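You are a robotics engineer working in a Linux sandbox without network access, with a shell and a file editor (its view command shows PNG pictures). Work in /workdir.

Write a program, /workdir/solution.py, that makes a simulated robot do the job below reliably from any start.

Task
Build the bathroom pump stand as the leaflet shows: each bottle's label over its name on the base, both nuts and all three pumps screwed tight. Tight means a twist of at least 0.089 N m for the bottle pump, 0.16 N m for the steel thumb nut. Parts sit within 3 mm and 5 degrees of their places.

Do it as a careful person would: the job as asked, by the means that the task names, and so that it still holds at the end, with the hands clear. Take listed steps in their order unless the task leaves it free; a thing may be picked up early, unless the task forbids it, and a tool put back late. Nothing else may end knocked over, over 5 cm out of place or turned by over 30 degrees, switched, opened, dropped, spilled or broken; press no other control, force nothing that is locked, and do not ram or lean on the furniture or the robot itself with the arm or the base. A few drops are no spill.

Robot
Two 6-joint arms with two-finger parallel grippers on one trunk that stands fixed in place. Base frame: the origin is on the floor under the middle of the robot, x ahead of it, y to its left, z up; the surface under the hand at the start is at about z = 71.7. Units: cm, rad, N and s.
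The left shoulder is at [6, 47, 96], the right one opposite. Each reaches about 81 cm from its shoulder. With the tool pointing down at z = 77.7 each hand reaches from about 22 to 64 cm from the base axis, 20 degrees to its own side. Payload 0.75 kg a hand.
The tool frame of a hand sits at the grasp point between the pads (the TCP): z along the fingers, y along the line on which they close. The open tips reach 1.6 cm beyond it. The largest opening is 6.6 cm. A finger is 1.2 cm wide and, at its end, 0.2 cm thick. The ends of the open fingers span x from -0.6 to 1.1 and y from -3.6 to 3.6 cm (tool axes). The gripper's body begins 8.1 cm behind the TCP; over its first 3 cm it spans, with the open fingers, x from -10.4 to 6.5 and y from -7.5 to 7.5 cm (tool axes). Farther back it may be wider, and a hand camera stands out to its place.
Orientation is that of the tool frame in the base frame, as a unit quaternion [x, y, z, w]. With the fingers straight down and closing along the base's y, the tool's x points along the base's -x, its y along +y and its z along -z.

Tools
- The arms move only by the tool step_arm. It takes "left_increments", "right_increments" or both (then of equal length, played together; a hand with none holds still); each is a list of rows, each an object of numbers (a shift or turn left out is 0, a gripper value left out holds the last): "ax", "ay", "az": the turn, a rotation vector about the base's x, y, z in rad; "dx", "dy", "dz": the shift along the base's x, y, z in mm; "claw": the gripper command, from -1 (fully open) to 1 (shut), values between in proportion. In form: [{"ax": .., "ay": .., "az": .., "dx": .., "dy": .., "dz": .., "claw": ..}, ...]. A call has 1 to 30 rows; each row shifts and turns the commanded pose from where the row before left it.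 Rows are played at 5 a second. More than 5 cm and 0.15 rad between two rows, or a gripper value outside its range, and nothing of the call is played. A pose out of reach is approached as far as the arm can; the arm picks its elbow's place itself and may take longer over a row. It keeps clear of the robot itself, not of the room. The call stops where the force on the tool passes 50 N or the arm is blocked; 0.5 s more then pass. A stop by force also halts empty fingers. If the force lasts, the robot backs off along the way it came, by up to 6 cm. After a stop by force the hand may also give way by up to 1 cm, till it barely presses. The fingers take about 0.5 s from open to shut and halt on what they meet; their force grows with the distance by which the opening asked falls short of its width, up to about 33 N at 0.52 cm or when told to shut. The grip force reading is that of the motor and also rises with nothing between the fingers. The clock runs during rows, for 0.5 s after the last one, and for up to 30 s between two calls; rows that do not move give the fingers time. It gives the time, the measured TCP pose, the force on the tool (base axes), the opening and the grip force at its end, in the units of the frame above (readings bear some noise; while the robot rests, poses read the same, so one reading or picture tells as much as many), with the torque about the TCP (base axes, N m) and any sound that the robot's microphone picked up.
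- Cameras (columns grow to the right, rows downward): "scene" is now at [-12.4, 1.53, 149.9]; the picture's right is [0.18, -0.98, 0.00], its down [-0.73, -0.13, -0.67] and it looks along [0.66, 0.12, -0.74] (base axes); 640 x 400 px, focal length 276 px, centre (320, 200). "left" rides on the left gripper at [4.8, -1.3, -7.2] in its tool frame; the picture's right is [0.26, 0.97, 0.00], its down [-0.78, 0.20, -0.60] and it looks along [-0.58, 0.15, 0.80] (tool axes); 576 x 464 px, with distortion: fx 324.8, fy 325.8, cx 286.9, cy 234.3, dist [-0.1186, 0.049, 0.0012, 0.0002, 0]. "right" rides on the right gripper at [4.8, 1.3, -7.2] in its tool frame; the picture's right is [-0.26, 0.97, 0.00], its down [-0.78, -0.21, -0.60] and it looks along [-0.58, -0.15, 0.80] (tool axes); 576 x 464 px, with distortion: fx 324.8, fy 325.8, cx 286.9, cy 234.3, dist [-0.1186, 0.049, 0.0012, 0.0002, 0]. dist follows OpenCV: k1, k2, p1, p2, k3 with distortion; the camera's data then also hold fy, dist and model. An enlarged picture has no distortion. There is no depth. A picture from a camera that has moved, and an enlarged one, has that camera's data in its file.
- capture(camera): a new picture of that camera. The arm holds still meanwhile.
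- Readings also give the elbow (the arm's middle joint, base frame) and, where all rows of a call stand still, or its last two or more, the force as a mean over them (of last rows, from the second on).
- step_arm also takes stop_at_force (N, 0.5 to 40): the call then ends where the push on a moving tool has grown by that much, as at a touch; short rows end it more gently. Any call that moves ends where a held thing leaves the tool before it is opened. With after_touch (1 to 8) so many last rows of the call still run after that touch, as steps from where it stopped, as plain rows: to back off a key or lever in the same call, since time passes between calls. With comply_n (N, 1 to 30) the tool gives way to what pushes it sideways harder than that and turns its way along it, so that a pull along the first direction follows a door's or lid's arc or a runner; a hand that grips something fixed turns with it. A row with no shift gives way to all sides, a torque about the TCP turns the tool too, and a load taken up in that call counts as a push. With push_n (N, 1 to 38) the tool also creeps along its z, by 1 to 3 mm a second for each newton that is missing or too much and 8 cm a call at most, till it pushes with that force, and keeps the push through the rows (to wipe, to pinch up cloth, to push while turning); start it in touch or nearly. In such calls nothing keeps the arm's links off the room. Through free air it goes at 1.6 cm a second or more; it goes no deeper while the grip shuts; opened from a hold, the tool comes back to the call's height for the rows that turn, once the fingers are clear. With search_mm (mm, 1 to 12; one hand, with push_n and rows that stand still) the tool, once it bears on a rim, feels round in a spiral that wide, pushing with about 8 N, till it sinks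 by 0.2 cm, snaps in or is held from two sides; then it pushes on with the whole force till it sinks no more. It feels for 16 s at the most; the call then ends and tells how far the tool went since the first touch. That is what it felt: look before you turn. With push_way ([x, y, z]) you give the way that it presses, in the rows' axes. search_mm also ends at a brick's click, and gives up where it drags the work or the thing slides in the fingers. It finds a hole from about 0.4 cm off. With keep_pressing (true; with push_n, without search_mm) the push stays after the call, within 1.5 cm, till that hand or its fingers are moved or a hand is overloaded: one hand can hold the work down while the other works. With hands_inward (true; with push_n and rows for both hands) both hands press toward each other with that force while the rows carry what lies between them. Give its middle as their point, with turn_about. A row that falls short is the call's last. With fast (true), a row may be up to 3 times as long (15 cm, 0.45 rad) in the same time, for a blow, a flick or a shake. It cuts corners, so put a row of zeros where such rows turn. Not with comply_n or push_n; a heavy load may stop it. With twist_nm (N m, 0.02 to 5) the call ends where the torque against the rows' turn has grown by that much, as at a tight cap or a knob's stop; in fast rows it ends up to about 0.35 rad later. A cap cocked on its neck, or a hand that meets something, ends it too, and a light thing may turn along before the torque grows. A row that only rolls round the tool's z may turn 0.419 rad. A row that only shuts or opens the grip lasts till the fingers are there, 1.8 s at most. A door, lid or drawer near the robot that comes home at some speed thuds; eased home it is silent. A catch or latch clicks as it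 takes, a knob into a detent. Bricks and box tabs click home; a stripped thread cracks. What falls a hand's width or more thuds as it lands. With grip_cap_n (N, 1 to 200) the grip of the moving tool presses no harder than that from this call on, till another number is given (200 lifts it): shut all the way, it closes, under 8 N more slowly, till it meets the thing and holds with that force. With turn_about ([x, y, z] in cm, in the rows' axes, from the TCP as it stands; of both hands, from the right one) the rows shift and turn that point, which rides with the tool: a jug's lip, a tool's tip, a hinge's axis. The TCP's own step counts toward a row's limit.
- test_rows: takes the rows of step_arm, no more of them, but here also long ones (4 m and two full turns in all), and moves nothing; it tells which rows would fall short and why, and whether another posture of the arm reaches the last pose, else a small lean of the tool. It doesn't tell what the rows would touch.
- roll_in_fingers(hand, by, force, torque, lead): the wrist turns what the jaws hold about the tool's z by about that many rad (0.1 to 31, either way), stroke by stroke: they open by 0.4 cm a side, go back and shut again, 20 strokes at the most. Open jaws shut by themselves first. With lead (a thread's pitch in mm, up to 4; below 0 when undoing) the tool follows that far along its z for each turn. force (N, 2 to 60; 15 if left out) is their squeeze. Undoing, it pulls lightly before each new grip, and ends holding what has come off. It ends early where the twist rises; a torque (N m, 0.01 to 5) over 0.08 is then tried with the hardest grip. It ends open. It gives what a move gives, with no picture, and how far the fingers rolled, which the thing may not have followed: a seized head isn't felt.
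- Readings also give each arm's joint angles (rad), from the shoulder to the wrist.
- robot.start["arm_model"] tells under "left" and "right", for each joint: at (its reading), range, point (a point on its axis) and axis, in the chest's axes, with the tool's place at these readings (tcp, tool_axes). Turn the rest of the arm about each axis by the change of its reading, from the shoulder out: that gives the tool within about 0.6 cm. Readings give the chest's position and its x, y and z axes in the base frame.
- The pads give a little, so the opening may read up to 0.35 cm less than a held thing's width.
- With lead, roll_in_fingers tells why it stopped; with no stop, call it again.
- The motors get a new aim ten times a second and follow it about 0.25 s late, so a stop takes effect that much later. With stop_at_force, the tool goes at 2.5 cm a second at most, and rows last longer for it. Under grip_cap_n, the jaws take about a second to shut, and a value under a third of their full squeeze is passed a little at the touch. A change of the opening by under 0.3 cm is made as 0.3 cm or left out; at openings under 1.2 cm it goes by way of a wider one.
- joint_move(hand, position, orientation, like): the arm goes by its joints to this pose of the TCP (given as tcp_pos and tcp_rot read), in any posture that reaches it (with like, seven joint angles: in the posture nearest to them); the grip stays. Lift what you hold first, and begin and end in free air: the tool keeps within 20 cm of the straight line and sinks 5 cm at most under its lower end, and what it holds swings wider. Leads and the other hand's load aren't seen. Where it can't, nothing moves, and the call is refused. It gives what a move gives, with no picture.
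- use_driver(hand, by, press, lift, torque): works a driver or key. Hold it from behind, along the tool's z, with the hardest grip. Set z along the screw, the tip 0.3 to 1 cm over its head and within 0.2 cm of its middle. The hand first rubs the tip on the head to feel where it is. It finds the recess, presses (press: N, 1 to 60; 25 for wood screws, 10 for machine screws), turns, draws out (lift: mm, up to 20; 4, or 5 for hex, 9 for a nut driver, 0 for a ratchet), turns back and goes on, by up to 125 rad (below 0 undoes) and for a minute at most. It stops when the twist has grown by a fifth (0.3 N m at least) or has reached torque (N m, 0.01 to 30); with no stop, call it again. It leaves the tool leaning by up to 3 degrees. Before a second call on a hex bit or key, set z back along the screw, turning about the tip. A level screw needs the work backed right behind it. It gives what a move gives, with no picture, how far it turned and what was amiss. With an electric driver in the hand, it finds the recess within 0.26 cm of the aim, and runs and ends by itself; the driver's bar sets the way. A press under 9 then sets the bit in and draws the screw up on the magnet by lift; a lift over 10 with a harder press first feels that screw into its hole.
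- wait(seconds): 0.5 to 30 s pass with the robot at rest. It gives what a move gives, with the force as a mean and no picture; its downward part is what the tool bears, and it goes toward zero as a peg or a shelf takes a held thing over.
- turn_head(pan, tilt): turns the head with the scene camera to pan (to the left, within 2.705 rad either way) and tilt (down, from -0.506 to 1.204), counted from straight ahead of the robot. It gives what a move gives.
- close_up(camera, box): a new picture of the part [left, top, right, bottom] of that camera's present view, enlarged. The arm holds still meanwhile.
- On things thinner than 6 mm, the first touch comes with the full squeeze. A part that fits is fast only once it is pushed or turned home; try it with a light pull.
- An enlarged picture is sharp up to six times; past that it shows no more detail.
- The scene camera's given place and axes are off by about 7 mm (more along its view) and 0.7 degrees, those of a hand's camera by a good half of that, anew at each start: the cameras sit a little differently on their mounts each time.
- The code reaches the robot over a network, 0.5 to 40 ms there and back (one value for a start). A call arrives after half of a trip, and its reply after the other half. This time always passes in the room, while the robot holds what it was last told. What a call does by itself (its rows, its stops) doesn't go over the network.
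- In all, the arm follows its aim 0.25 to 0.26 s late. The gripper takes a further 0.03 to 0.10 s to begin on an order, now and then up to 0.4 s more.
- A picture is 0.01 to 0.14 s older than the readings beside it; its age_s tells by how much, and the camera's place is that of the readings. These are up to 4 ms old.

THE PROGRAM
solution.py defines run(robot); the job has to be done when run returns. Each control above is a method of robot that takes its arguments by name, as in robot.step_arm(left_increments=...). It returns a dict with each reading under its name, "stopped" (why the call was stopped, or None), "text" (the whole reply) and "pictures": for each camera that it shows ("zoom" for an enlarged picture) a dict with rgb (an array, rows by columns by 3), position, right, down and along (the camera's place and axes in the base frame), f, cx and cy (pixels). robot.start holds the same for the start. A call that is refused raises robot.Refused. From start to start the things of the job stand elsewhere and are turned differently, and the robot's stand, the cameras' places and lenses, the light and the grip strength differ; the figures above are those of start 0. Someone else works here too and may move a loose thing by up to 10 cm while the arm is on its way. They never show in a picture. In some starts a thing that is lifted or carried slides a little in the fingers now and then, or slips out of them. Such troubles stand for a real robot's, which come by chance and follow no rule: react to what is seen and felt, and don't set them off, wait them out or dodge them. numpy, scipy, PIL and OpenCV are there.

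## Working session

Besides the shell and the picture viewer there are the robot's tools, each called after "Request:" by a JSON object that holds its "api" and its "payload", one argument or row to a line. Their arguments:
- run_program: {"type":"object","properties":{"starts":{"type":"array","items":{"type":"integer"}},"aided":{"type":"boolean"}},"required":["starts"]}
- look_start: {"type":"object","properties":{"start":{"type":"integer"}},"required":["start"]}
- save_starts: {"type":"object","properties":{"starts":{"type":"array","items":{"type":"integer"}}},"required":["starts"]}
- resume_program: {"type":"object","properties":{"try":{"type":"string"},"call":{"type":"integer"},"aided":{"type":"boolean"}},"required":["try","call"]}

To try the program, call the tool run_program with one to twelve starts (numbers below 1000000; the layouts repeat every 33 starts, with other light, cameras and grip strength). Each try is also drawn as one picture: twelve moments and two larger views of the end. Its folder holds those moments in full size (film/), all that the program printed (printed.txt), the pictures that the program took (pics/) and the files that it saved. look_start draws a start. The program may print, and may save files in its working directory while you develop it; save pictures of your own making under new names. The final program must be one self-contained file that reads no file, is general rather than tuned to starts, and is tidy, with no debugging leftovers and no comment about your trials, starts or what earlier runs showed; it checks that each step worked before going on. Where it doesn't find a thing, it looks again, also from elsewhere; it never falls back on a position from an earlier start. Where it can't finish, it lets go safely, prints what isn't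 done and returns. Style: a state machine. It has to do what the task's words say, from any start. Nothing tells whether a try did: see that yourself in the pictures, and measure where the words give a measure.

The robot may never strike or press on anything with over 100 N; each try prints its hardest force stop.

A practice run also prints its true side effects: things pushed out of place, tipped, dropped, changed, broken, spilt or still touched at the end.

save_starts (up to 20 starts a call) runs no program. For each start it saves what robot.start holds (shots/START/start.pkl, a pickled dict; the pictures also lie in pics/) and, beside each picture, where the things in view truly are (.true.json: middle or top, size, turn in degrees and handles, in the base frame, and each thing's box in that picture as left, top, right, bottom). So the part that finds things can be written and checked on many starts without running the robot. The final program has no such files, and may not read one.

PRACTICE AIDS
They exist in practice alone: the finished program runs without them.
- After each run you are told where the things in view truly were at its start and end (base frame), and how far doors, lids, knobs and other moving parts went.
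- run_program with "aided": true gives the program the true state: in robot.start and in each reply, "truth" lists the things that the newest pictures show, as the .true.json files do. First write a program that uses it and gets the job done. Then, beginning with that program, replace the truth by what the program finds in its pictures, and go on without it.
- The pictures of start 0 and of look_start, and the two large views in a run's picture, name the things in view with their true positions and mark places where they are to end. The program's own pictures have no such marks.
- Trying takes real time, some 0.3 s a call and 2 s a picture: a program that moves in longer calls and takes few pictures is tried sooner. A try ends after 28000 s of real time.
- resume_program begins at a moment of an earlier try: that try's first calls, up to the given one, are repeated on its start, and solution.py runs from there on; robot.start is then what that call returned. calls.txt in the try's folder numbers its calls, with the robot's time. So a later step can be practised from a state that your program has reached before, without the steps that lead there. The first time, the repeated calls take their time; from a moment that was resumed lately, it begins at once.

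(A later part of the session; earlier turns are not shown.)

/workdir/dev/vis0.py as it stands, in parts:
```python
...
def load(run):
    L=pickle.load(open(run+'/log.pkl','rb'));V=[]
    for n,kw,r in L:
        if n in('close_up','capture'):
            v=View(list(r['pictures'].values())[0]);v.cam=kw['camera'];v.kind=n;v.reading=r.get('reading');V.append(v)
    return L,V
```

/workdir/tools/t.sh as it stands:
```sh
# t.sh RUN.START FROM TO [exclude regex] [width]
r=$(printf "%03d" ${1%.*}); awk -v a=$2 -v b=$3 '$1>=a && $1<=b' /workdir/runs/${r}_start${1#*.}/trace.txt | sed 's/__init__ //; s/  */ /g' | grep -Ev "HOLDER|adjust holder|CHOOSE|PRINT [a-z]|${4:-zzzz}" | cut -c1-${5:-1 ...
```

```bash
cd /workdir && sed -n '/^class Solid/,$p' src/a_geometry.py; sed -n '/^class Fit/,$p' src/c_view.py
```

```text
class Solid:
    """A union of convex pieces, kept as their planes and as points along their edges."""

    def __init__(self, pieces, where, planes, starts, points):
        self.pieces, self.where = pieces, where
        self.planes, self.starts, self.points = planes, starts, points
        self.low, self.high = points.min(0), points.max(0)

    @classmethod
    def around(cls, pieces, step=0.6):
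        """The solid whose pieces are the hulls of these sets of corners."""
        planes, points = [], []
        for corners in pieces:
            hull = ConvexHull(corners)
            flat = hull.equations.round(5)
            planes.append(np.unique(flat, axis=0))
            for face, neighbours in enumerate(hull.neighbors):
                for k, other in enumerate(neighbours):
                    if other > face and (flat[face] != flat[other]).any():
                        points.append(spaced(*hull.points[np.delete(hull.simplices[face], k)], step))
        points = np.vstack(points)
        _, keep = np.unique(np.round(points / (0.4 * step)), axis=0, return_index=True)
        points = np.vstack([points[keep], *pieces])
        starts = np.cumsum([0] + [len(p) for p in planes[:-1]])
        return cls(pieces, np.eye(4), np.vstack(planes), starts, np.unique(points.round(3), axis=0))

    def at(self, m):
        return Solid(self.pieces, m @ self.where, self.planes @ inv(m), self.starts, put(m, self.points))

    def distance(self, points):
        """A lower bound of each point's distance; below zero inside."""
        beyond = self.planes[:, :3] @ points.T + self.planes[:, 3:]
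        return np.maximum.reduceat(beyond, self.starts).min(0)

    @property
    def corners(self):
        return put(self.where, np.vstack(self.pieces))

    @property
    def cores(self):
        return put(self.where, [piece.mean(0) for piece in self.pieces])

    def gap(self, other, limit):
        """The room between two solids, or limit where there is more."""
        if (self.low > other.high + limit).any() or (other.low > self.high + limit).any():
            return limit
        least = limit
        for a, b in ((self, other), (other, self)):
            near = b.points[((b.points > a.low - limit) & (b.points < a.high + limit)).all(1)]
            if len(near):
                least = min(least, a.distance(near).min())
        return least

    def clashes(self, other):
        """Tells whether two solids lie deeper in each other than errors of sight can explain."""
        return min(*self.distance(other.cores), *other.distance(self.cores)) < -0.35 or self.gap(other, 0) < -0.7

    def hides(self, points, eye, shrink=0.04):
        """Tells for each point whether the solid lies between it and the eye."""
        start = self.planes[:, :3] @ points.T + self.planes[:, 3:] + shrink
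        end = self.planes[:, :3] @ eye[:, None] + self.planes[:, 3:] + shrink
        falls = start > end
        crossing = start / np.where(falls, start - end, start - end - 1e-9)
        enter = np.maximum.reduceat(np.where(falls, crossing, 0), self.starts)
        leave = np.minimum.reduceat(np.where(falls, 1, crossing), self.starts)
        return (np.maximum(enter, 0) < np.minimum(leave, 1)).any(0)


class Shape:
    """A thing's form: convex pieces, and samples of the edges that it shows in pictures.

    A sample's tone is 1 where the thing is brighter than what lies beyond the edge, -1 where
    it is darker, and 0 where it may be either. dark and pale hold places that always look so.
    """

    def __init__(self, step=0.6):
        self.pieces, self.rows, self.step = [], [], step
        self.dark = self.pale = np.zeros((0, 3))

    @classmethod
    def joined(cls, members):
        """One shape out of several, each given with its pose."""
        result = cls(1.5)
        for shape, where in members:
            place, along, outward, rest = np.split(shape.table, (3, 6, 9), axis=1)
            result.pieces += [put(where, piece) for piece in shape.pieces]
            result.rows += list(np.c_[put(where, place), along @ where[:3, :3].T, outward @ where[:3, :3].T, rest])
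        return result

    def box(self, low, high):
        self.pieces.append(box_corners(low, high))

    def cylinder(self, x, y, low, high, radius, count=12):
        self.pieces.append(np.vstack([disc_corners(x, y, z, radius, count) for z in (low, high)]))

    def line(self, a, b, outward, count, tone=0, radius=0.0):
        a, b = np.array(a, float), np.array(b, float)
        for t in 0.05 + 0.9 * (np.arange(count) + 0.5) / count:
            self.rows.append(np.r_[a + t * (b - a), unit(b - a), outward, radius, tone])

    def frame(self, x, y, z, half_x, half_y, count_x, count_y, tone=0):
        for s in (-1, 1):
            edge_x, edge_y = x + s * half_x, y + s * half_y
            self.line((x - half_x, edge_y, z), (x + half_x, edge_y, z), (0, s, 0), count_x, tone)
            self.line((edge_x, y - half_y, z), (edge_x, y + half_y, z), (s, 0, 0), count_y, tone)

    def ring(self, x, y, z, radius, count, tone=0):
        for u, v, _ in disc_corners(0, 0, 0, 1, count):
            self.rows.append(np.r_[x + radius * u, y + radius * v, z, -v, u, 0, u, v, 0, 0, tone])

    def rod(self, a, b, radius, count, tone=0):
        """The two outlines of a round rod, which depend on where it is seen from."""
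        for s in (-1, 1):
            self.line(a, b, (0, 0, 0), count, tone, s * radius)

    def solid(self):
        return Solid.around(self.pieces, self.step)

    def table(self):
        return np.array(self.rows)

    def edges(self, eye):
        """Place, direction, outward direction and tone of the samples that face this eye."""
        place, along, outward, radius, tone = np.split(self.table, (3, 6, 9, 10), axis=1)
        sight = eye - place
        sight -= along * (sight * along).sum(1, keepdims=True)
        sine = np.clip(radius / (norm(sight, axis=1, keepdims=True) + 1e-9), -1, 1)
        side = np.cross(along, unit(sight))
        place = place + radius * (unit(sight) * sine + side * np.sqrt(1 - sine ** 2))
        shown = ~self.solid.hides(place, eye)
        return place[shown], along[shown], (outward + side * np.sign(radius))[shown], tone[shown, 0]

    def outline(self, where, camera):
        """Place, slope of the sight line, outward normal and tone of the samples facing a camera."""
        place, along, outward, tone = self.edges(put(inv(where), camera[:3, 3]))
        seen = inv(camera) @ where
        local, along, outward = put(seen, place), along @ seen[:3, :3].T, outward @ seen[:3, :3].T
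        slope = local[:, :2] / np.maximum(local[:, 2:], 1e-3)
        tangent = along[:, :2] - slope * along[:, 2:]
        normal = unit(tangent[:, ::-1] * (1, -1))
        lean = ((outward[:, :2] - slope * outward[:, 2:]) * normal).sum(1, keepdims=True)
        keep = norm(tangent, axis=1) > 0.2
        return put(where, place[keep]), slope[keep], np.where(lean < 0, -normal, normal)[keep], tone[keep]
class Fit:
    """A shape's pose fitted to the edges in some views.

    spread tells how far the pose, or else the pivot, may be off (a nudge); reach how far an edge is
    sought at first. Of the count edge samples that should show, quality is the share that was found.
    """

    FINEST = 0.12

    def __init__(self, shape, guess, views, spread, reach=0.5, others=(), pivot=None):
        root = (np.eye(6) if pivot is None else lever(guess, pivot)) / np.c_[list(spread)]
        prior, self.pose = root.T @ root, guess
        self.quality, self.count, self.information = 0.0, 0, np.zeros((6, 6))
        rounds = int(np.ceil(np.log(self.FINEST / reach) / np.log(0.62))) + 1
        for width in reach * 0.62 ** np.arange(rounds):
            found = [m for m in (self._measure(shape, v, width, others) for v in views) if m]
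            if not found:
                self.quality, self.count = 0.0, 0
                return
            slope, offset, strength, scatter = (np.concatenate(column) for column in zip(*found))
            pull = prior @ difference(guess, self.pose)
            change = np.zeros(6)
            for _ in range(6):
                weight = strength / (1 + ((offset - slope @ change) / scatter) ** 2) ** 2
                self.information = slope.T @ (slope * weight[:, None])
                change = np.linalg.solve(self.information + prior, slope.T @ (weight * offset) + pull)
            self.pose = nudged(self.pose, change)
            hits = (np.abs(offset - slope @ change) < 1) & (strength > 0.3)
            self.quality, self.count = hits.mean(), len(hits)

    def _measure(self, shape, view, width, others):
        """How each sample moves with the pose, and where its edge is, in units of its tolerance."""
        place, pixels, normal, tone = view.outline(shape, self.pose, others)
        if not len(place):
            return None
        depth = (place - view.eye) @ view.camera[:3, 2]
        scale = view.f / np.median(depth)
        tolerance = max(1.0, self.FINEST / 2 * scale)
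        reach = int(np.clip(width * scale, 2 * tolerance, 45) + 0.5)
        inward = -((pixels - view.centre) * normal).sum(1)
        gradient = np.c_[view.f * normal, inward] @ view.camera[:3, :3].T / depth[:, None]
        slope = np.c_[gradient, np.cross(place - self.pose[:3, 3], gradient)]
        offset, strength = view.find_edges(pixels, normal, tone, reach)
        return slope / tolerance, offset / tolerance, strength, np.full(len(place), 0.3 * reach / tolerance)


def refitted(fit, shape, views, spread, others):
    """A fit, or a clearly better one that starts a little beside it."""
    steps = np.diag([0.35, 0.35, 0, 0, 0, 0.5 / norm(shape.solid.at(fit.pose).points[:, :2].std(0))])[[0, 1, 5, 2]]
    steps[3, :3] = 0.4 * unit(views[0].eye - fit.pose[:3, 3])
    for step, sign in itertools.product(steps, (-1, 1)):
        if fit.quality < 0.8:
            other = Fit(shape, nudged(fit.pose, sign * step), views, spread, 0.4, others)
            fit = other if other.quality > fit.quality + 0.06 and other.count > 0.8 * fit.count else fit
    return fit


class Drift:
    """The small nudge between where the scene camera sees the stand and where an arm finds it."""

    SPREAD = np.array([0.25, 0.25, 0.06, 0.001, 0.001, 0.006])

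    def __init__(self, arm):
        self.arm, self.q = arm, arm.q
        self.information, self.pull = np.diag(1 / self.SPREAD ** 2), np.zeros(6)

    def holds_for(self, arm):
        return arm is self.arm and np.abs(arm.q - self.q).max() < 0.7

    def add(self, stand, fit, nudge, pivot, floor):
        """Takes in a nudge of a fitted pose. At the pivot, the fit is no more exact than the floor."""
        forth = lever(fit.pose, pivot)
        back, slope = np.linalg.inv(forth), lever(stand, pivot)
        weight = 0.25 * back.T @ fit.information @ back
        weight = weight @ np.linalg.inv(np.eye(6) + np.diag(np.square(floor)) @ weight)
        self.information = self.information + slope.T @ weight @ slope
        self.pull = self.pull + slope.T @ weight @ forth @ nudge

    @property
    def nudge(self):
        return np.linalg.solve(self.information, self.pull)
```

```bash
cd /workdir && cat src/d_search.py; cat dev/f_4.py; cat dev/trace.py; cat tools/snap.py
```

```text
class Chart:
    """A view's edges and dark places, laid onto level planes over the table."""

    CELL, LEVEL, WAYS, MARGIN = 0.4, 1.2, 28, 70
    DARK, PALE, HIDDEN = 1 << 28, 1 << 29, 1 << 30

    def __init__(self, view, zone, table, others=()):
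        self.view, self.table = view, table
        self.solids = view.screens + list(others)
        self.corner = np.array([zone[0][0], zone[1][1]])
        self.columns, self.rows = (np.subtract(zone[1], zone[0]) / self.CELL).astype(int) + 1
        blur = 0.4 * self.CELL / 2 * view.f / (view.eye[2] - table)
        self.image = cv2.GaussianBlur(view.smooth, (0, 0), blur) if blur > 0.8 else view.smooth
        self.layers, self.answers = {}, {}

    def place(self, row, column):
        return np.array([self.corner[0] + self.CELL * column, self.corner[1] - self.CELL * row, self.table])

    def _hidden(self, z):
        """Marks the pixels in which something else stands before the plane at this height."""
        mask = np.zeros(self.image.shape[:2], np.uint8)
        for solid in self.solids:
            for piece in solid.pieces:
                corners = put(solid.where, piece)
                if corners[:, 2].max() > z + 0.3:
                    corners[:, 2] = np.maximum(corners[:, 2], z)
                    pixels = np.clip(self.view.project(corners), -2e4, 2e4).astype(np.int32)
                    cv2.fillConvexPoly(mask, cv2.convexHull(pixels), 255)
        return mask

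    def _layer(self, level):
        """For each cell a bit for each way in which it gets brighter there, and two more bits."""
        view, step = self.view, self.CELL / 2
        x, y, z = self.place(-self.MARGIN, -self.MARGIN) + UP * level * self.LEVEL
        lens = np.array([[view.f, 0, view.centre[0]], [0, view.f, view.centre[1]], [0, 0, 1]])
        plane = lens @ inv(view.camera)[:3] @ np.array([[step, 0, x], [0, -step, y], [0, 0, z], [0, 0, 1]])
        size = 2 * (self.columns + 2 * self.MARGIN), 2 * (self.rows + 2 * self.MARGIN)

        def flat(image, outside=0):
            return cv2.warpPerspective(image, plane, size, flags=cv2.INTER_LINEAR | cv2.WARP_INVERSE_MAP,
                                       borderValue=outside)

        image = flat(self.image)
        dx, dy = cv2.Sobel(image, -1, 1, 0), cv2.Sobel(image, -1, 0, 1)
        ones = np.ones((1, 3), np.float32)
        strong = cv2.transform(dx * dx + dy * dy, ones) > 55 ** 2
        way = cv2.phase(cv2.transform(dx, ones), cv2.transform(dy, ones)) * (self.WAYS / (2 * PI)) + 0.5
        bits = strong * (1 << way.astype(np.int32) % self.WAYS)
        bits = bits[1:-1:2] | bits[2::2] | bits[:-2:2]
        bits = bits[:, 1:-1:2] | bits[:, 2::2] | bits[:, :-2:2]
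        behind = np.add.outer(plane[2, 1] * np.arange(size[1]), plane[2, 0] * np.arange(size[0])) + plane[2, 2] < 1
        hidden = (cv2.dilate(flat(self._hidden(z), 255), np.ones((3, 3))) > 0) | behind
        bits |= np.where(flat(view.dark)[1:-1:2, 1:-1:2] > 0.5, self.DARK, self.PALE)
        return np.where(hidden[1:-1:2, 1:-1:2], self.HIDDEN, bits)

    def _answer(self, level, wanted):
        """3 where the wanted bits are found, 0 where they are missing, 1 where the cell is hidden."""
        if (level, wanted) not in self.answers:
            if level not in self.layers:
                self.layers[level] = self._layer(level)
            layer = self.layers[level]
            self.answers[level, wanted] = (layer & wanted > 0) * np.uint8(3) + (layer == self.HIDDEN)
        return self.answers[level, wanted]

    def score(self, shape, rest, first, last):
        """For each cell of these rows, how well the shape in this resting pose fits there."""
        middle = self.place((first + last) / 2, self.columns / 2)
        where, above = pose(middle) @ rest, pose(self.view.eye) @ turn_x(PI)
        place, _, normal, tone = shape.outline(where, above)
        if not len(place) or place[:, 2].max() > self.view.eye[2] - 2:
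            return np.zeros((last - first, self.columns), np.float32)
        way = np.round(np.arctan2(*-normal.T[::-1]) * self.WAYS / (2 * PI)).astype(int)
        rising, falling = (sum(1 << (way + turn + k) % self.WAYS for k in (-1, 0, 1)) for turn in (0, self.WAYS // 2))
        wanted = rising * (tone >= 0) + falling * (tone <= 0)
        shades = np.repeat([self.DARK, self.PALE], [len(shape.dark), len(shape.pale)])
        some = np.linspace(0, len(place) - 1, min(len(place), 85 - len(shades))).astype(int)
        place = np.vstack([place[some], put(where, shape.dark), put(where, shape.pale)])
        wanted = np.r_[wanted[some], shades]
        level = np.round((place[:, 2] - self.table) / self.LEVEL).astype(int)
        sight = place - self.view.eye
        place = self.view.eye + sight * ((self.table + level * self.LEVEL - self.view.eye[2]) / sight[:, 2])[:, None]
        offset = np.round((place - middle)[:, :2] * (1, -1) / self.CELL - 0.5).astype(int)
        offset = np.clip(offset + self.MARGIN, 0, 2 * self.MARGIN - 1)
        total = np.zeros((last - first, self.columns), np.uint8)
        for height, bits, (column, row) in zip(level.tolist(), wanted.tolist(), offset.tolist()):
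            total += self._answer(height, bits)[first + row:last + row, column:column + self.columns]
        return total * np.float32(1 / (3 * len(place)))


def candidates(shape, rests, charts, count):
    """The poses in which the shape fits best on these charts of one zone, with their scores."""
    chart = charts[0]
    best = np.zeros((chart.rows, chart.columns), np.float32)
    which = np.zeros(best.shape, int)
    strip = 0.6 * (chart.view.eye[2] - chart.table) / chart.CELL
    bounds = np.linspace(0, chart.rows, int(chart.rows / strip) + 2).astype(int)
    for first, last in zip(bounds, bounds[1:]):
        for index, rest in enumerate(rests):
            score = sum(c.score(shape, rest, first, last) for c in charts) / len(charts)
            which[first:last][score > best[first:last]] = index
            best[first:last] = np.maximum(best[first:last], score)
    for c in charts:
        c.answers.clear()
    result = []
    for _ in range(count):
        row, column = np.unravel_index(best.argmax(), best.shape)
        if best[row, column] < 0.4:
            break
        result.append((best[row, column], pose(chart.place(row, column)) @ rests[which[row, column]]))
        best[max(row - 3, 0):row + 4, max(column - 3, 0):column + 4] = 0
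    return result


def turned(rest, span, step):
    """A resting pose turned about the vertical through a span of angles."""
    return [turn_z(yaw) @ rest for yaw in np.linspace(0, span, int(span / step + 0.5), endpoint=False)]
# candidate statistics on cached scene and hand views -> /tmp/cand_N.pkl
exec(open('/workdir/dev/f_3.py').read())
HV={d[0]:d for d in pickle.load(open('/workdir/dev/hands.pkl','rb'))}
def handviews(r,kinds=('EXPLORE','EXAMINE')):
    for n,state,f,p,cam,fr,tool,op in HV[r][2]:
        if state in kinds: yield n,View(dict(p,rgb=cv2.imread(f)[...,::-1].copy()),cam,[fingers_solid(round(op,1)).at(tool)])
def zone_of(v,W,h=20):
    d=v.camera[:3,:3]@np.r_[(v.size/2-v.centre)/v.f,1];m=v.eye+d*(W.table+1-v.eye[2])/d[2];return (m[:2]-h,m[:2]+h)
def pumpfeat(v,M,others):
    across=unit(np.cross(M[:3,2],v.eye-M[:3,3]))
    def dk(L):
        P=np.array([put(M,(0,0,z))+a*across for z,a in L]);x=v.look_up(P+1.0*unit(v.eye-P),others,v.dark);return np.mean(x) if len(x) else np.nan,len(x)/len(P)
    return dk([(z,a) for z in (.35,.8,1.25) for a in (-1.15,-.6,0,.6,1.15)])+dk([(z,a) for z in (3.65,4.0) for a in (-.65,0,.65)])+dk([(z,0) for z in (-1.5,-2,-4,-6,-8)])
def nutfeat(v,M,others):
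    top=v.look_up(put(M,np.vstack([disc_corners(0,0,NUT_TOP,r,12) for r in (.6,.9)])),others);hole=v.look_up(put(M,disc_corners(0,0,NUT_TOP,.1,4)),others)
    if len(top)<4: return (np.nan,)*5
    L=np.log(top.sum(1)+30);m=np.median(L);out=v.look_up(put(M,disc_corners(0,0,NUT_TOP,1.5,12)),others)
    return np.mean(abs(L-m)<.12),(np.log(hole.sum(1)+30).mean()-m if len(hole) else np.nan),m-np.log(3*np.percentile(v.smooth[::4,::4].mean(2),50)+30),np.median(np.ptp(top,axis=1)/(top.max(1)+10)),np.mean(abs(np.log(out.sum(1)+30)-m)>.12) if len(out) else np.nan
if sys.argv[0].endswith('f_4.py'):
  R=[];SK=pump_shape(sketch=True);SK.table[SK.table[:,10]>0,10]=0
  for r,job,v0,T in cases(sys.argv[2:]):
    W=job.world;others=W.solids()
    for n,v in [(0,v0)]+list(handviews(r))[::1]:
        zone=ZONE if n==0 else zone_of(v,W,14);ch=Chart(v,zone,W.table,others)
        for k,sh,ft in (('nut',NUT,nutfeat),('pump',SK,pumpfeat)):
            K=KINDS[k]
            for rank,(sc,g) in enumerate(candidates(sh,K.rests[0],[ch],10 if n==0 else 3)):
                f=Fit(sh,g,[v],K.spread(g),.5,others)
                if f.quality>.25: f=refitted(f,sh,[v],K.spread(g),others)
                shown=f.count/max(1,len(sh.outline(f.pose,v.camera)[0]))
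                if f.quality>.4 and shown>.3:
                    d=min(norm(put(f.pose,_TN[k][1]) -x) for x in T[k]);cl=any(sh.solid.at(f.pose).clashes(o) for o in others)
                    R.append((r,n,k,rank,sc,f.quality,shown,d,cl,ft(v,f.pose,others),f.pose))
                FITS.clear()
  pickle.dump(R,open(f'/tmp/cand_{sys.argv[1]}.pkl','wb'))


import pickle as _pk, time as _time, traceback as _tb, sys as _sys, io as _io, zlib as _zl, base64 as _b64, types as _ty
np.set_printoptions(precision=2, suppress=True, linewidth=220)
_G = globals(); _OUT = []; _REC = [None]; _ECHO = [False]
def _log(*a):
    r = _REC[0]; s = f'{r.n:4d} {r.clock:6.0f} ' if r else ''
    s += ' '.join(str(x) for x in a); _OUT.append(s)
    if _ECHO[0]: print(s)
def _strip(r):
    r = dict(r); r['pictures'] = {k: {a: b for a, b in p.items() if a != 'rgb'} for k, p in r.get('pictures', {}).items()}; return r
class _Rec:
    def __init__(s, robot, n=0):
        s.r = robot; s.log = []; s.Refused = robot.Refused; s.start = robot.start; s.n = n; s.clock = robot.start.get('clock', 0); s.truth = []
    def __getattr__(s, name):
        if name.startswith('_'): raise AttributeError(name)
        def f(**kw):
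            try: r = getattr(s.r, name)(**kw)
            except s.Refused as e:
                s.log.append((s.n, name, kw, str(e))); raise
            s.n += 1; s.clock = r.get('clock', s.clock); s.log.append((s.n, name, kw, _strip(r)))
            if r.get('pictures') and 'truth' in r: s.truth = r['truth']
            return r
        return f
def _anything(where): return True
class _P(_pk.Pickler):
    def persistent_id(s, o):
        if isinstance(o, _Rec): return ('r', '')
        if isinstance(o, Kind): return ('k', o.name)
        if isinstance(o, State): return ('s', o.name)
        if isinstance(o, View): return ('v', (o.camera.tolist(),))
        if isinstance(o, (type, Shape)) and id(o) in s.names: return ('g', s.names[id(o)])
        if isinstance(o, functools.partial) or isinstance(o, _ty.FunctionType) and o.__globals__ is _G: return ('g', '_anything')
        if isinstance(o, np.ndarray) and o.ndim == 3 and o.size > 400000: return ('z', o.shape)
class _U(_pk.Unpickler):
    def persistent_load(s, k):
        a, b = k
        if a == 'v': return View(dict(rgb=np.zeros((4, 4, 3)), f=1, cx=0, cy=0), np.array(b[0]))
        return s.robot if a == 'r' else KINDS[b] if a == 'k' else State[b] if a == 's' else np.zeros(b, np.uint8) if a == 'z' else _G[b]
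def _dump(job):
    f = _io.BytesIO(); p = _P(f); p.names = {id(v): k for k, v in _G.items() if isinstance(v, Shape) or isinstance(v, type) and v.__module__ in (_G['__name__'], '__main__', 'builtins') and not hasattr(__import__('builtins'), k)}
    p.dump(job); return _zl.compress(f.getvalue(), 1)
def _load(b, robot):
    u = _U(_io.BytesIO(_zl.decompress(b))); u.robot = robot; return u.load()
def _nm(t):
    if t is None: return '-'
    W = _JOB[0].world; L = W.nuts if t in W.nuts else W.pumps if t in W.pumps else None
    return t.name.split()[0] + (str(L.index(t)) if L else '')
def _ps(m):
    if m is None: return 'None'
    tilt = np.degrees(np.arccos(np.clip(m[2, 2], -1, 1)))
    return f'({m[0,3]:.2f},{m[1,3]:.2f},{m[2,3]:.2f} y{np.degrees(heading(m[:3, 0] if tilt < 45 else m[:3, 2])):.1f} t{tilt:.1f})'
def _ds(a, b):
    d = difference(a, b); return f'd[{d[0]:.2f} {d[1]:.2f} {d[2]:.2f}|' + ' '.join(f'{x:.1f}' for x in np.degrees(d[3:])) + ']'
def _vs(v):
    if v is None: return '-'
    z = (v.where @ v.grasp.tool)[:3, 2]
    return f"{v.arm.side[0]} w{v.grasp.width:.1f} t{np.degrees(np.arccos(np.clip(-z[2],-1,1))):.0f} o{v.opening-v.grasp.width:.1f} c{v.cost:.1f}" + (f' slot{v.slot[0,3]:.0f}' if v.slot is not None else f" @{v.where[0,3]:.0f},{v.where[1,3]:.0f}")
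_TN = {'bottle': ('square', (0, 0, 6.7)), 'plate': ('collar plate', (0, 0, .25)), 'nut': ('steel thumb', (0, 0, .7)), 'pump': ('bottle pump', (0, -.72, -2.7)), 'holder': ('wooden pump', (0, 0, 5.35)), 'base': ('pump stand base', (0, 0, 6.9)), 'leaflet': ('pump stand leaf', (0, 0, 13.3))}
def _err(t):
    if t is None or t.pose is None or not _REC[0]: return ''
    key, c = _TN[t.kind.name]; c = put(t.pose, c); L = [x for x in _REC[0].truth if x['name'].startswith(key)]
    if not L: return ''
    x = min(L, key=lambda x: norm(c - x['centre'])); return f"ERR{c - x['centre']} y{x['yaw']:.0f} t{x['tilt']}"
_JOB = [None]
def _hook(cls, name, after=None, before=None):
    if not hasattr(cls, name): return
    old = getattr(cls, name)
    def new(*a, **k):
        t0 = _time.process_time(); memo = before(*a, **k) if before else None
        r = old(*a, **k)
        if after:
            try: s = after(r, memo, *a, **k)
            except Exception as e: s = 'hookfail ' + repr(e)
            dt = _time.process_time() - t0
            if s: _log(' ' + name.strip('_').replace('init', ''), s, f'cpu{dt:.0f}' if dt > 3 else '')
        return r
    setattr(cls, name, new)
_SH = {id(v): k for k, v in _G.items() if isinstance(v, Shape)}
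def _fit(r, m, f, shape, guess, views, *a, **k):
    who = _sys._getframe(2).f_code.co_name
    if who not in ('_search', 'refitted', '<listcomp>', '<genexpr>', 'review') and shape is not HOLDER: return f'fit<{who}> {_SH.get(id(shape), "")} q{f.quality:.2f} n{f.count} {_ds(f.pose, guess)}'
_hook(Fit, '__init__', _fit)
def _world(*a, **k): return ' '.join(f'{_nm(t)}' + ('?' if t.pose is None else f'({t.pose[0,3]:.0f},{t.pose[1,3]:.0f})') for t in _JOB[0].world.things if t.slot is None)
_hook(Eyes, 'find', _world)
_hook(Eyes, 'examine', lambda r, m, s, t, *a, **k: f'{_nm(t)} {_ps(t.pose)} {_err(t)} w{t.warmth:.2f} front{t.front_known}')
_hook(Eyes, 'adjust', lambda r, m, s, t, *a, **k: f'{_nm(t)} {r} {_ps(t.pose)} {_err(t)}' if t.pose is not m else '', lambda s, t, *a, **k: t.pose)
_hook(Eyes, 'see_load', lambda r, m, s, arm, *a, **k: f'{_ps(arm.load.thing.pose)} {_err(arm.load.thing)} open{arm.opening}')
_hook(Eyes, 'see_stand', lambda r, m, s, *a, **k: f'{_ps(s.world.base.pose)} {_err(s.world.base)} drift{s.drift.nudge[[0,1,2]]} {np.degrees(s.drift.nudge[5]):.2f}')
_hook(Eyes, '_fit_mounted', lambda r, m, s, t, *a, **k: f'{_nm(t)} ' + (_ps(inv(s.world.base.last_pose) @ r) if r is not None else 'None') + _rel(t, a[0]))
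def _rel(t, guess):
    if not _REC[0]: return ''
    key, c = _TN[t.kind.name]; L = [x for x in _REC[0].truth if x['name'].startswith(key)]; B = [x for x in _REC[0].truth if x['name'].startswith('pump stand base')]
    if not (L and B): return ''
    x = min(L, key=lambda x: norm(put(guess, c) - x['centre'])); return f" TRUE z{x['centre'][2] - c[2] - B[0]['foot_top_z'][0]:.1f} y{wrap(x['yaw'] - B[0]['yaw'], 360):.0f} t{x['tilt']}"
_hook(Job, '_lower', lambda r, m, s, end, h: f'to {h:.2f} at {r:.2f}')
_hook(Job, '_screw', lambda r, m, s, *a: f'{r[0]:.2f} {r[1]} total {s.thing.twisted:.1f} tight {s.thing.tight} idle {s.place.arm.idle_torque:.3f}')
_hook(Eyes, 'calibrate', lambda r, m, s: f'{r} {_ps(s.world.base.pose)} {_err(s.world.base)} pockets {np.array(s.world.pockets)} scene {_ds(s.scene_error, EYE)}')
_hook(Calibration, 'update', lambda r, m, s: f'{norm(s.misfits(), axis=1).round(1)}' if len(s.sights) % 8 == 0 else '')
_hook(Planner, 'route', lambda r, m, s, t, bearer=None, aside=None, bold=False, **k: f'{_nm(t)} {"held " * bool(bearer)}{"aside " * bool(aside)}{"bold " * bool(bold)}' + (f'{_vs(r[0])} -> {_vs(r[1])}' if r else 'None'))
_hook(Planner, 'blockers', lambda r, m, s, t, *a, **k: f'{_nm(t)}: {[_nm(x) for x in r]}')
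_hook(Planner, 'stroke', lambda r, m, s, t, *a: f'{_nm(t)} ' + (f'{_vs(r[0])} {np.array(r[1])} for {np.array(a[1])}' if r else 'None'))
_hook(Arm, 'steer', lambda r, m, s, held, target, *a, **k: f'{_REC[0].n - m} steps, miss {_ds(s.tool @ held, target)}', lambda *a, **k: _REC[0].n)
_hook(Arm, 'press', lambda r, m, s, held, target, *a, **k: f'miss {_ds(s.tool @ held, target)} F{s.rig.reply[s.side + "_wrist_force"]}')
_hook(Arm, 'set_opening', lambda r, m, s, w, **k: f'{s.side} {w:.1f} -> {s.opening} grip{s.rig.reply[s.side + "_grip_force"]}' if w == 0 else '')
_hook(Arm, 'twist', lambda r, m, s, held, angle, *a, **k: f'{angle:.2f} torque {r:.2f} z{(s.tool @ held)[2,3]:.2f}')
_hook(Job, '_feel_in', lambda r, m, s, *a: f'{r:.2f} ' + s.rig.reply['text'][:160].replace('\n', ' '))
_SNAPS = []; _STOP = _G.get('STOP', None)
class _Halt(BaseException): pass
def _state(name):
    old = getattr(Job, name.lower())
    def new(job):
        rec = _REC[0]
        if _STOP and _STOP(job, name, rec): raise _Halt()
        if rec and not _ECHO[0]: _SNAPS.append((rec.n, name, _dump(job)))
        _log(name, _nm(job.thing)); t0 = _time.process_time()
        try: return old(job)
        except Exception as e:
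            _log('!!', name, _nm(job.thing), repr(e)[:200], '@', '<'.join(f.name for f in _tb.extract_tb(e.__traceback__)[:0:-1] if f.name != 'new')); raise
    setattr(Job, name.lower(), new)
for _s in State:
    if _s.name != 'END': _state(_s.name)
def run(robot):
    rec = _REC[0] = _Rec(robot); t0 = _time.process_time(); say = print
    _G['print'] = lambda *a: _log('PRINT', *a)
    try:
        if 'SNAP' in _G:
            rec.n, name, blob = _pk.loads(_zl.decompress(_b64.b64decode(SNAP)))
            job = _JOB[0] = _load(blob, rec)
            if 'PATCH' in _G: name = PATCH(job) or name
            job.run(State[name])
        else:
            job = _JOB[0] = Job(rec); job.run()
    except _Halt: _log('HALT')
    except BaseException: _log('!! CRASH', _tb.format_exc()); say(_tb.format_exc()[-700:])
    finally:
        _G['print'] = say
        open('trace.txt', 'w').write('\n'.join(_OUT) + '\n'); _pk.dump((rec.start, rec.log), open('log.pkl', 'wb')); _pk.dump(_SNAPS, open('snaps.pkl', 'wb'))
        say(f'calls {rec.n} clock {rec.clock:.0f} cpu {_time.process_time() - t0:.0f} mishaps {sum("!!" in l for l in _OUT)}', _OUT[-1][12:300])
# snap.py RUN.START CALL [STATE] -> dev/snap.pkl, prints the call to resume from
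import sys,pickle
r,s=sys.argv[1].split('.');S=pickle.load(open('/workdir/runs/%03d_start%s/snaps.pkl'%(int(r),s),'rb'))
x=[x for x in S if x[0]<=int(sys.argv[2]) and (len(sys.argv)<4 or x[1]==sys.argv[3])][-1];pickle.dump(x,open('/workdir/dev/snap.pkl','wb'));print(x[0],x[1],len(x[2]))
```

```bash
cd /workdir && sh tools/t.sh 37.12 425 480 'fit<|lower|twist|steer|press|CHOOSE' 200 | head -40; cat tools/pic.py; cat dev/rp.py | head -60
```

```text
 429 439 find leaflet(63,-24) holder(28,-39) base(37,5) nut0(46,-28) pump0(36,-18) pump1(26,-18) pump2(35,-56) 
 429 439 find leaflet(63,-24) holder(28,-39) base(37,5) nut0(46,-28) pump0(36,-18) pump1(26,-18) pump2(35,-56) 
 429 439 EXAMINE pump0
 433 443 find leaflet(63,-24) holder(28,-39) base(37,5) nut0(46,-28) pump0(36,-18) pump1(26,-18) pump2(35,-56) 
 433 443 find leaflet(63,-24) holder(28,-39) base(37,5) nut0(46,-28) pump0(36,-18) pump1(26,-18) pump2(35,-56) 
 433 443 examine pump0 (36.48,-18.17,73.23 y15.1 t90.1) ERR[-0.02 0.03 0.02] y105 t90 w0.00 frontTrue 
 433 443 route nut0 r w2.4 t40 o2.2 c0.3 @46,-28 -> r w2.4 t40 o2.2 c0.7 slot-12 
 433 443 GRASP nut0
 436 447 adjust nut0 True (45.65,-28.44,71.67 y0.0 t0.1) ERR[ 0.15 0.06 -0.03] y162 t0 
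 440 452 set_opening right 0.0 -> 2.38 grip33.2 
 441 454 CARRY nut0
 442 454 see_load (45.78,-28.31,74.83 y0.2 t0.1) ERR[0.18 0.09 1.13] y158 t4 open2.5 
 443 455 !! CARRY nut0 Mishap('stopped in row 1 (right hand): the held thing left the tool; the commanded pose is now the measured one') @ play<follow<glide<_travel<travel<carry
 443 455 RECOVER nut0
 445 459 REVIEW nut0
 453 459 find leaflet(63,-24) holder(28,-39) base(37,5) nut0? pump0(36,-18) pump1(26,-18) pump2(35,-56) 
 454 459 fit_mounted nut0 None TRUE z12.5 y104 t0 
 454 459 find leaflet(63,-24) holder(28,-39) base(37,5) nut0(45,-25) pump0(36,-18) pump1(26,-18) pump2(35,-56) 
 454 459 EXAMINE nut0
 458 466 find leaflet(63,-24) holder(28,-39) base(37,5) nut0(45,-25) pump0(36,-18) pump1(26,-18) pump2(35,-56) 
 458 466 find leaflet(63,-24) holder(28,-39) base(37,5) nut0(45,-25) pump0(36,-18) pump1(26,-18) pump2(35,-56) 
 458 466 examine nut0 (45.48,-24.75,71.67 y-0.0 t0.2) ERR[ 0.18 0.05 -0.03] y-134 t180 w0.00 frontTrue 
 458 466 route nut0 r w2.4 t40 o2.2 c0.5 @45,-25 -> r w2.4 t40 o2.2 c0.7 slot-12 
 458 466 GRASP nut0
 461 469 !! GRASP nut0 Mishap("the nut isn't where it was") @ grasp
 461 469 RECOVER nut0
 462 472 REVIEW nut0
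 470 472 find leaflet(63,-24) holder(28,-39) base(37,5) nut0(45,-25) pump0(36,-18) pump1(26,-18) pump2(35,-56) 
 471 472 fit_mounted nut0 None TRUE z12.5 y104 t0 
 471 472 find leaflet(63,-24) holder(28,-39) base(37,5) nut0(45,-25) pump0(36,-18) pump1(26,-18) pump2(35,-56) 
 471 472 EXAMINE nut0
 475 479 find leaflet(63,-24) holder(28,-39) base(37,5) nut0(45,-25) pump0(36,-18) pump1(26,-18) pump2(35,-56) 
 475 479 find leaflet(63,-24) holder(28,-39) base(37,5) nut0(45,-25) pump0(36,-18) pump1(26,-18) pump2(35,-56) 
 475 479 examine nut0 (45.47,-24.77,71.67 y0.1 t0.2) ERR[ 0.17 0.04 -0.03] y-134 t180 w0.00 frontTrue 
 475 479 route nut0 r w2.4 t40 o2.2 c0.6 @45,-25 -> r w2.4 t40 o2.2 c0.7 slot-12 
 475 479 GRASP nut0
 478 483 !! GRASP nut0 Mishap("the nut isn't where it was") @ grasp
 478 483 RECOVER nut0
 479 486 REVIEW nut0
# pic.py RUN.START calls(comma) [scale] [cols] [gamma] -> v/a.png
import sys,cv2,numpy as np,glob
r,s=sys.argv[1].split('.');run='/workdir/runs/%03d_start%s'%(int(r),s);a=sys.argv[3:]+[None]*3;sc=float(a[0] or 1);cols=int(a[1] or 2);g=float(a[2] or .75);ims=[]
import pickle,os
N=sorted({int(os.path.basename(f).split('_')[0]) for f in glob.glob(run+'/pics/*.png')})[1:];C=[x[0] for x in pickle.load(open(run+'/log.pkl','rb'))[1] if not isinstance(x[3],str) and x[3]['pictures']];M=dict(zip(C,N))
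if len(C)!=len(N): print('counts differ',len(C),len(N))
for n in sys.argv[2].split(','):
    f=glob.glob(f'{run}/pics/{M[int(n)]:03d}_*.png')
    im=cv2.imread(f[0]);im=(255*(im/255.)**g).astype(np.uint8);im=cv2.resize(im,None,fx=sc,fy=sc,interpolation=cv2.INTER_AREA);cv2.putText(im,n,(4,18),0,.6,(255,0,255),2);ims.append(im)
h=max(i.shape[0] for i in ims);w=max(i.shape[1] for i in ims);cols=min(cols,len(ims));O=np.zeros((h*((len(ims)+cols-1)//cols),w*cols,3),np.uint8)
for k,i in enumerate(ims): O[k//cols*h:k//cols*h+i.shape[0],k%cols*w:k%cols*w+i.shape[1]]=i
cv2.imwrite('/workdir/v/a.png',O)
# offline replay helpers: job,name=at('028_start0',call); play(job,name,nstates)
exec(open('/workdir/dev/lib.py').read())
exec(compile(open('/workdir/dev/trace.py').read(),'/workdir/dev/trace.py','exec'))
_ECHO[0]=True
def rundir(r): return glob.glob(f'/workdir/runs/{r}')[0] if '_start' in r else '/workdir/runs/%03d_start%s'%(int(r.split('.')[0]),r.split('.')[1])
def picture(run,n,name):
    return cv2.imread(f'{run}/pics/{n:03d}_{name}.png')[...,::-1].copy()
class Diverged(BaseException): pass
class Replay:
    class Refused(Exception): pass
    def __init__(s,run,n):
        s.run=run;s.start,L=pickle.load(open(run+'/log.pkl','rb'));s.all=L;s.L=[x for x in L if x[0]>n or (x[0]==n and isinstance(x[3],str))]
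        s.picno={};k=0
        for x in L:
            if not isinstance(x[3],str) and x[3]['pictures']: k+=1;s.picno[x[0]]=k
    def reply(s,n):
        r=dict(next(x[3] for x in s.all if x[0]==n and not isinstance(x[3],str)));r['pictures']={k:dict(p,rgb=picture(s.run,PICNO(s,n),k)) for k,p in r['pictures'].items()};return r
    def __getattr__(s,name):
        def f(**kw):
            if not s.L or s.L[0][1]!=name: raise Diverged(name)
            n,_,k,r=s.L.pop(0)
            if isinstance(r,str): raise s.Refused(r)
            return s.reply(n)
        return f
def PICNO(s,n): return sorted({int(os.path.basename(f).split('_')[0]) for f in glob.glob(s.run+'/pics/*.png')})[s.picno[n]]
def at(run,call):
    run=rundir(run);S=pickle.load(open(run+'/snaps.pkl','rb'))
    n,name,b=[x for x in S if x[0]<=call][-1] if isinstance(call,int) else [x for x in S if x[0]<=call[0] and x[1]==call[1]][-1]
    rec=_REC[0]=_Rec(Replay(run,n),n);job=_JOB[0]=_load(b,rec);return job,name
def play(job,name,count=1):
    try:
        for _ in range(count):
            try: name=getattr(job,name.lower())().name
            except Mishap: name='RECOVER'
    except Diverged as e: print('diverged',e)
    return name
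FITS=[]
_hook(Fit,'__init__',lambda r,m,f,shape,guess,views,spread,reach=.5,others=(),*a,**k: FITS.append((f,shape,guess,views,others)))
def showfit(k,s=1,g=.7):
    f,shape,guess,views,others=FITS[k];ims=[]
    for v in views:
        im=gam(cv2.resize(np.clip(v.rgb[...,::-1],0,255).astype(np.uint8),None,fx=s,fy=s,interpolation=cv2.INTER_CUBIC),g);draw(v,shape,guess,im,s,(255,255,0),others);ims.append(draw(v,shape,f.pose,im,s,(255,0,255),others))
    return ims
def quiet(): _ECHO[0]=False;_G['_dump']=lambda j:0
Thing.caught=False;Thing.unexplored=1.0
def why(job,t,v=0):
    P,W=job.planner,job.world;G=grasps_of(t.kind.name);hands=list(itertools.product(P.arms,G));c=P._strains([t.pose],G,.8)[0];names={id(x.solid):x.name for x in W.things};names[id(W.deck)]='deck';names[id(W.rest)]='rest';C=collections.Counter();best=(-9,)
    for k in np.flatnonzero(np.isfinite(c)):
        A,g=hands[k];T=t.pose@g.tool;q=A.inverse(T);op=g.width+.8;fl=min(W.table,t.solid.low[2])
        r=min([(p.gap(o,2)-m,n,names[id(o)]) for p,m,n in zip(A.parts(q,op),(0,.6,.8),'fpa') for o in W.solids()]+[(p.low[2]-m-fl,n,'table') for p,m,n in zip(A.parts(q,op),(0,.6,.8),'fpa')])
        if r[0]<TIGHT: k=r[1]+':'+r[2];best=max(best,(round(float(r[0]),2),)+r[1:])
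        elif not P.way_out(A,T,op,W.solids(),fl): k='empty'
        elif not P.visit(A,t,g,t.pose): k='loaded'
        else: k='ok'
        C[k]+=1
        if v: print(A.side,g.width,g.tool[:3,3],T[:3,2],T[:3,0],k,round(r[0],2))
    return dict(C),best
```

```bash
cd /workdir && python3 - <<'E'
import pickle
L=pickle.load(open('runs/037_start12/log.pkl','rb'))[1]
print([x[0] for x in L if not isinstance(x[3],str) and x[3]['pictures'] and x[2].get('camera')!='scene' and 400<x[0]<500])
E
cat dev/lib.py; cat tools/ed.py; python3 tools/pic.py 37.12 436,456,458,461,473,475 0.6 3 0.7
```

```text
[421, 431, 433, 436, 442, 456, 458, 461, 473, 475, 478, 489, 491, 494]
import glob,pickle,sys,os,time,json
for _f in sorted(glob.glob('/workdir/src/*.py')): exec(compile(open(_f).read(),_f,'exec'))
np.set_printoptions(precision=3,suppress=True,linewidth=220)
def draw(v,shape,M,im=None,s=1,col=(255,0,255),others=()):
    if im is None: im=cv2.resize(v.rgb[...,::-1].astype(np.uint8),None,fx=s,fy=s,interpolation=cv2.INTER_CUBIC)
    P,u,n,t=v.outline(shape,M,others)
    for a,b in zip(u,n):
        t=np.array([b[1],-b[0]])*1.5
        cv2.line(im,tuple(np.round(((a-t+.5)*s-.5)*16).astype(int)),tuple(np.round(((a+t+.5)*s-.5)*16).astype(int)),col,1,cv2.LINE_AA,4)
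    return im
def dots(v,P,im=None,s=1,col=(255,0,255)):
    if im is None: im=cv2.resize(v.rgb[...,::-1].astype(np.uint8),None,fx=s,fy=s,interpolation=cv2.INTER_CUBIC)
    for a in v.project(P):
        if abs(a).max()<5000: cv2.circle(im,tuple(np.round(((a+.5)*s-.5)*16).astype(int)),12,col,-1,cv2.LINE_AA,4)
    return im
def tile(ims,cols):
    h=max(i.shape[0] for i in ims);w=max(i.shape[1] for i in ims);rows=(len(ims)+cols-1)//cols
    O=np.zeros((h*rows,w*cols,3),np.uint8)
    for k,i in enumerate(ims): O[k//cols*h:k//cols*h+i.shape[0],k%cols*w:k%cols*w+i.shape[1]]=i
    return O
def gam(im,g=.5): return (255*(im/255.)**g).astype(np.uint8)
def truth_pose(t):
    return pose(t['centre'])@turn_z(rad(t['yaw']))
def hitmap(v,shape,M,others=(),s=2,pad=25):
    P,u,n,t=v.outline(shape,M,others);sc=v.f/np.median((P-v.eye)@v.camera[:3,2]);tol=max(1,.06*sc)
    o,st=v.find_edges(u,n,t,int(2*tol+.5));ok=(abs(o)<tol)&(st>.3)
    lo=np.maximum(u.min(0)-pad,0).astype(int);hi=(u.max(0)+pad).astype(int)
    im=gam(cv2.resize(np.clip(v.rgb[lo[1]:hi[1],lo[0]:hi[0],::-1],0,255).astype(np.uint8),None,fx=s,fy=s,interpolation=cv2.INTER_CUBIC),.7)
    for a,k in zip(u-lo,ok): cv2.circle(im,tuple(np.round(((a+.5)*s-.5)*16).astype(int)),20,(0,255,0) if k else (0,0,255),-1,cv2.LINE_AA,4)
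    return im
import re
def sub(f,old,new,count=1):
    import glob
    p=glob.glob(f'/workdir/src/{f}_*.py')[0] if len(f)==1 else '/workdir/'+f;s=open(p).read()
    assert s.count(old)>=1,('missing',f,old[:80]); assert count==0 or s.count(old)==count,('ambiguous',f,old[:80],s.count(old))
    open(p,'w').write(s.replace(old,new))
def setdef(f,name,new):
    """replaces def/class `name` (any indentation) up to the next thing of the same or lower indentation"""
    import glob
    p=glob.glob(f'/workdir/src/{f}_*.py')[0];L=open(p).read().split('\n')
    hits=[i for i,l in enumerate(L) if re.match(r'\s*(def|class) '+name+r'\b',l)];assert len(hits)==1,(name,hits);i=hits[0];ind=len(L[i])-len(L[i].lstrip())
    j=i+1
    while j<len(L) and (not L[j].strip() or len(L[j])-len(L[j].lstrip())>ind): j+=1
    while not L[j-1].strip(): j-=1
    new=new.strip('\n').split('\n') if new.strip() else []
    if not new: j+=1+(ind==0)
    open(p,'w').write('\n'.join(L[:i]+new+L[j:]))
```

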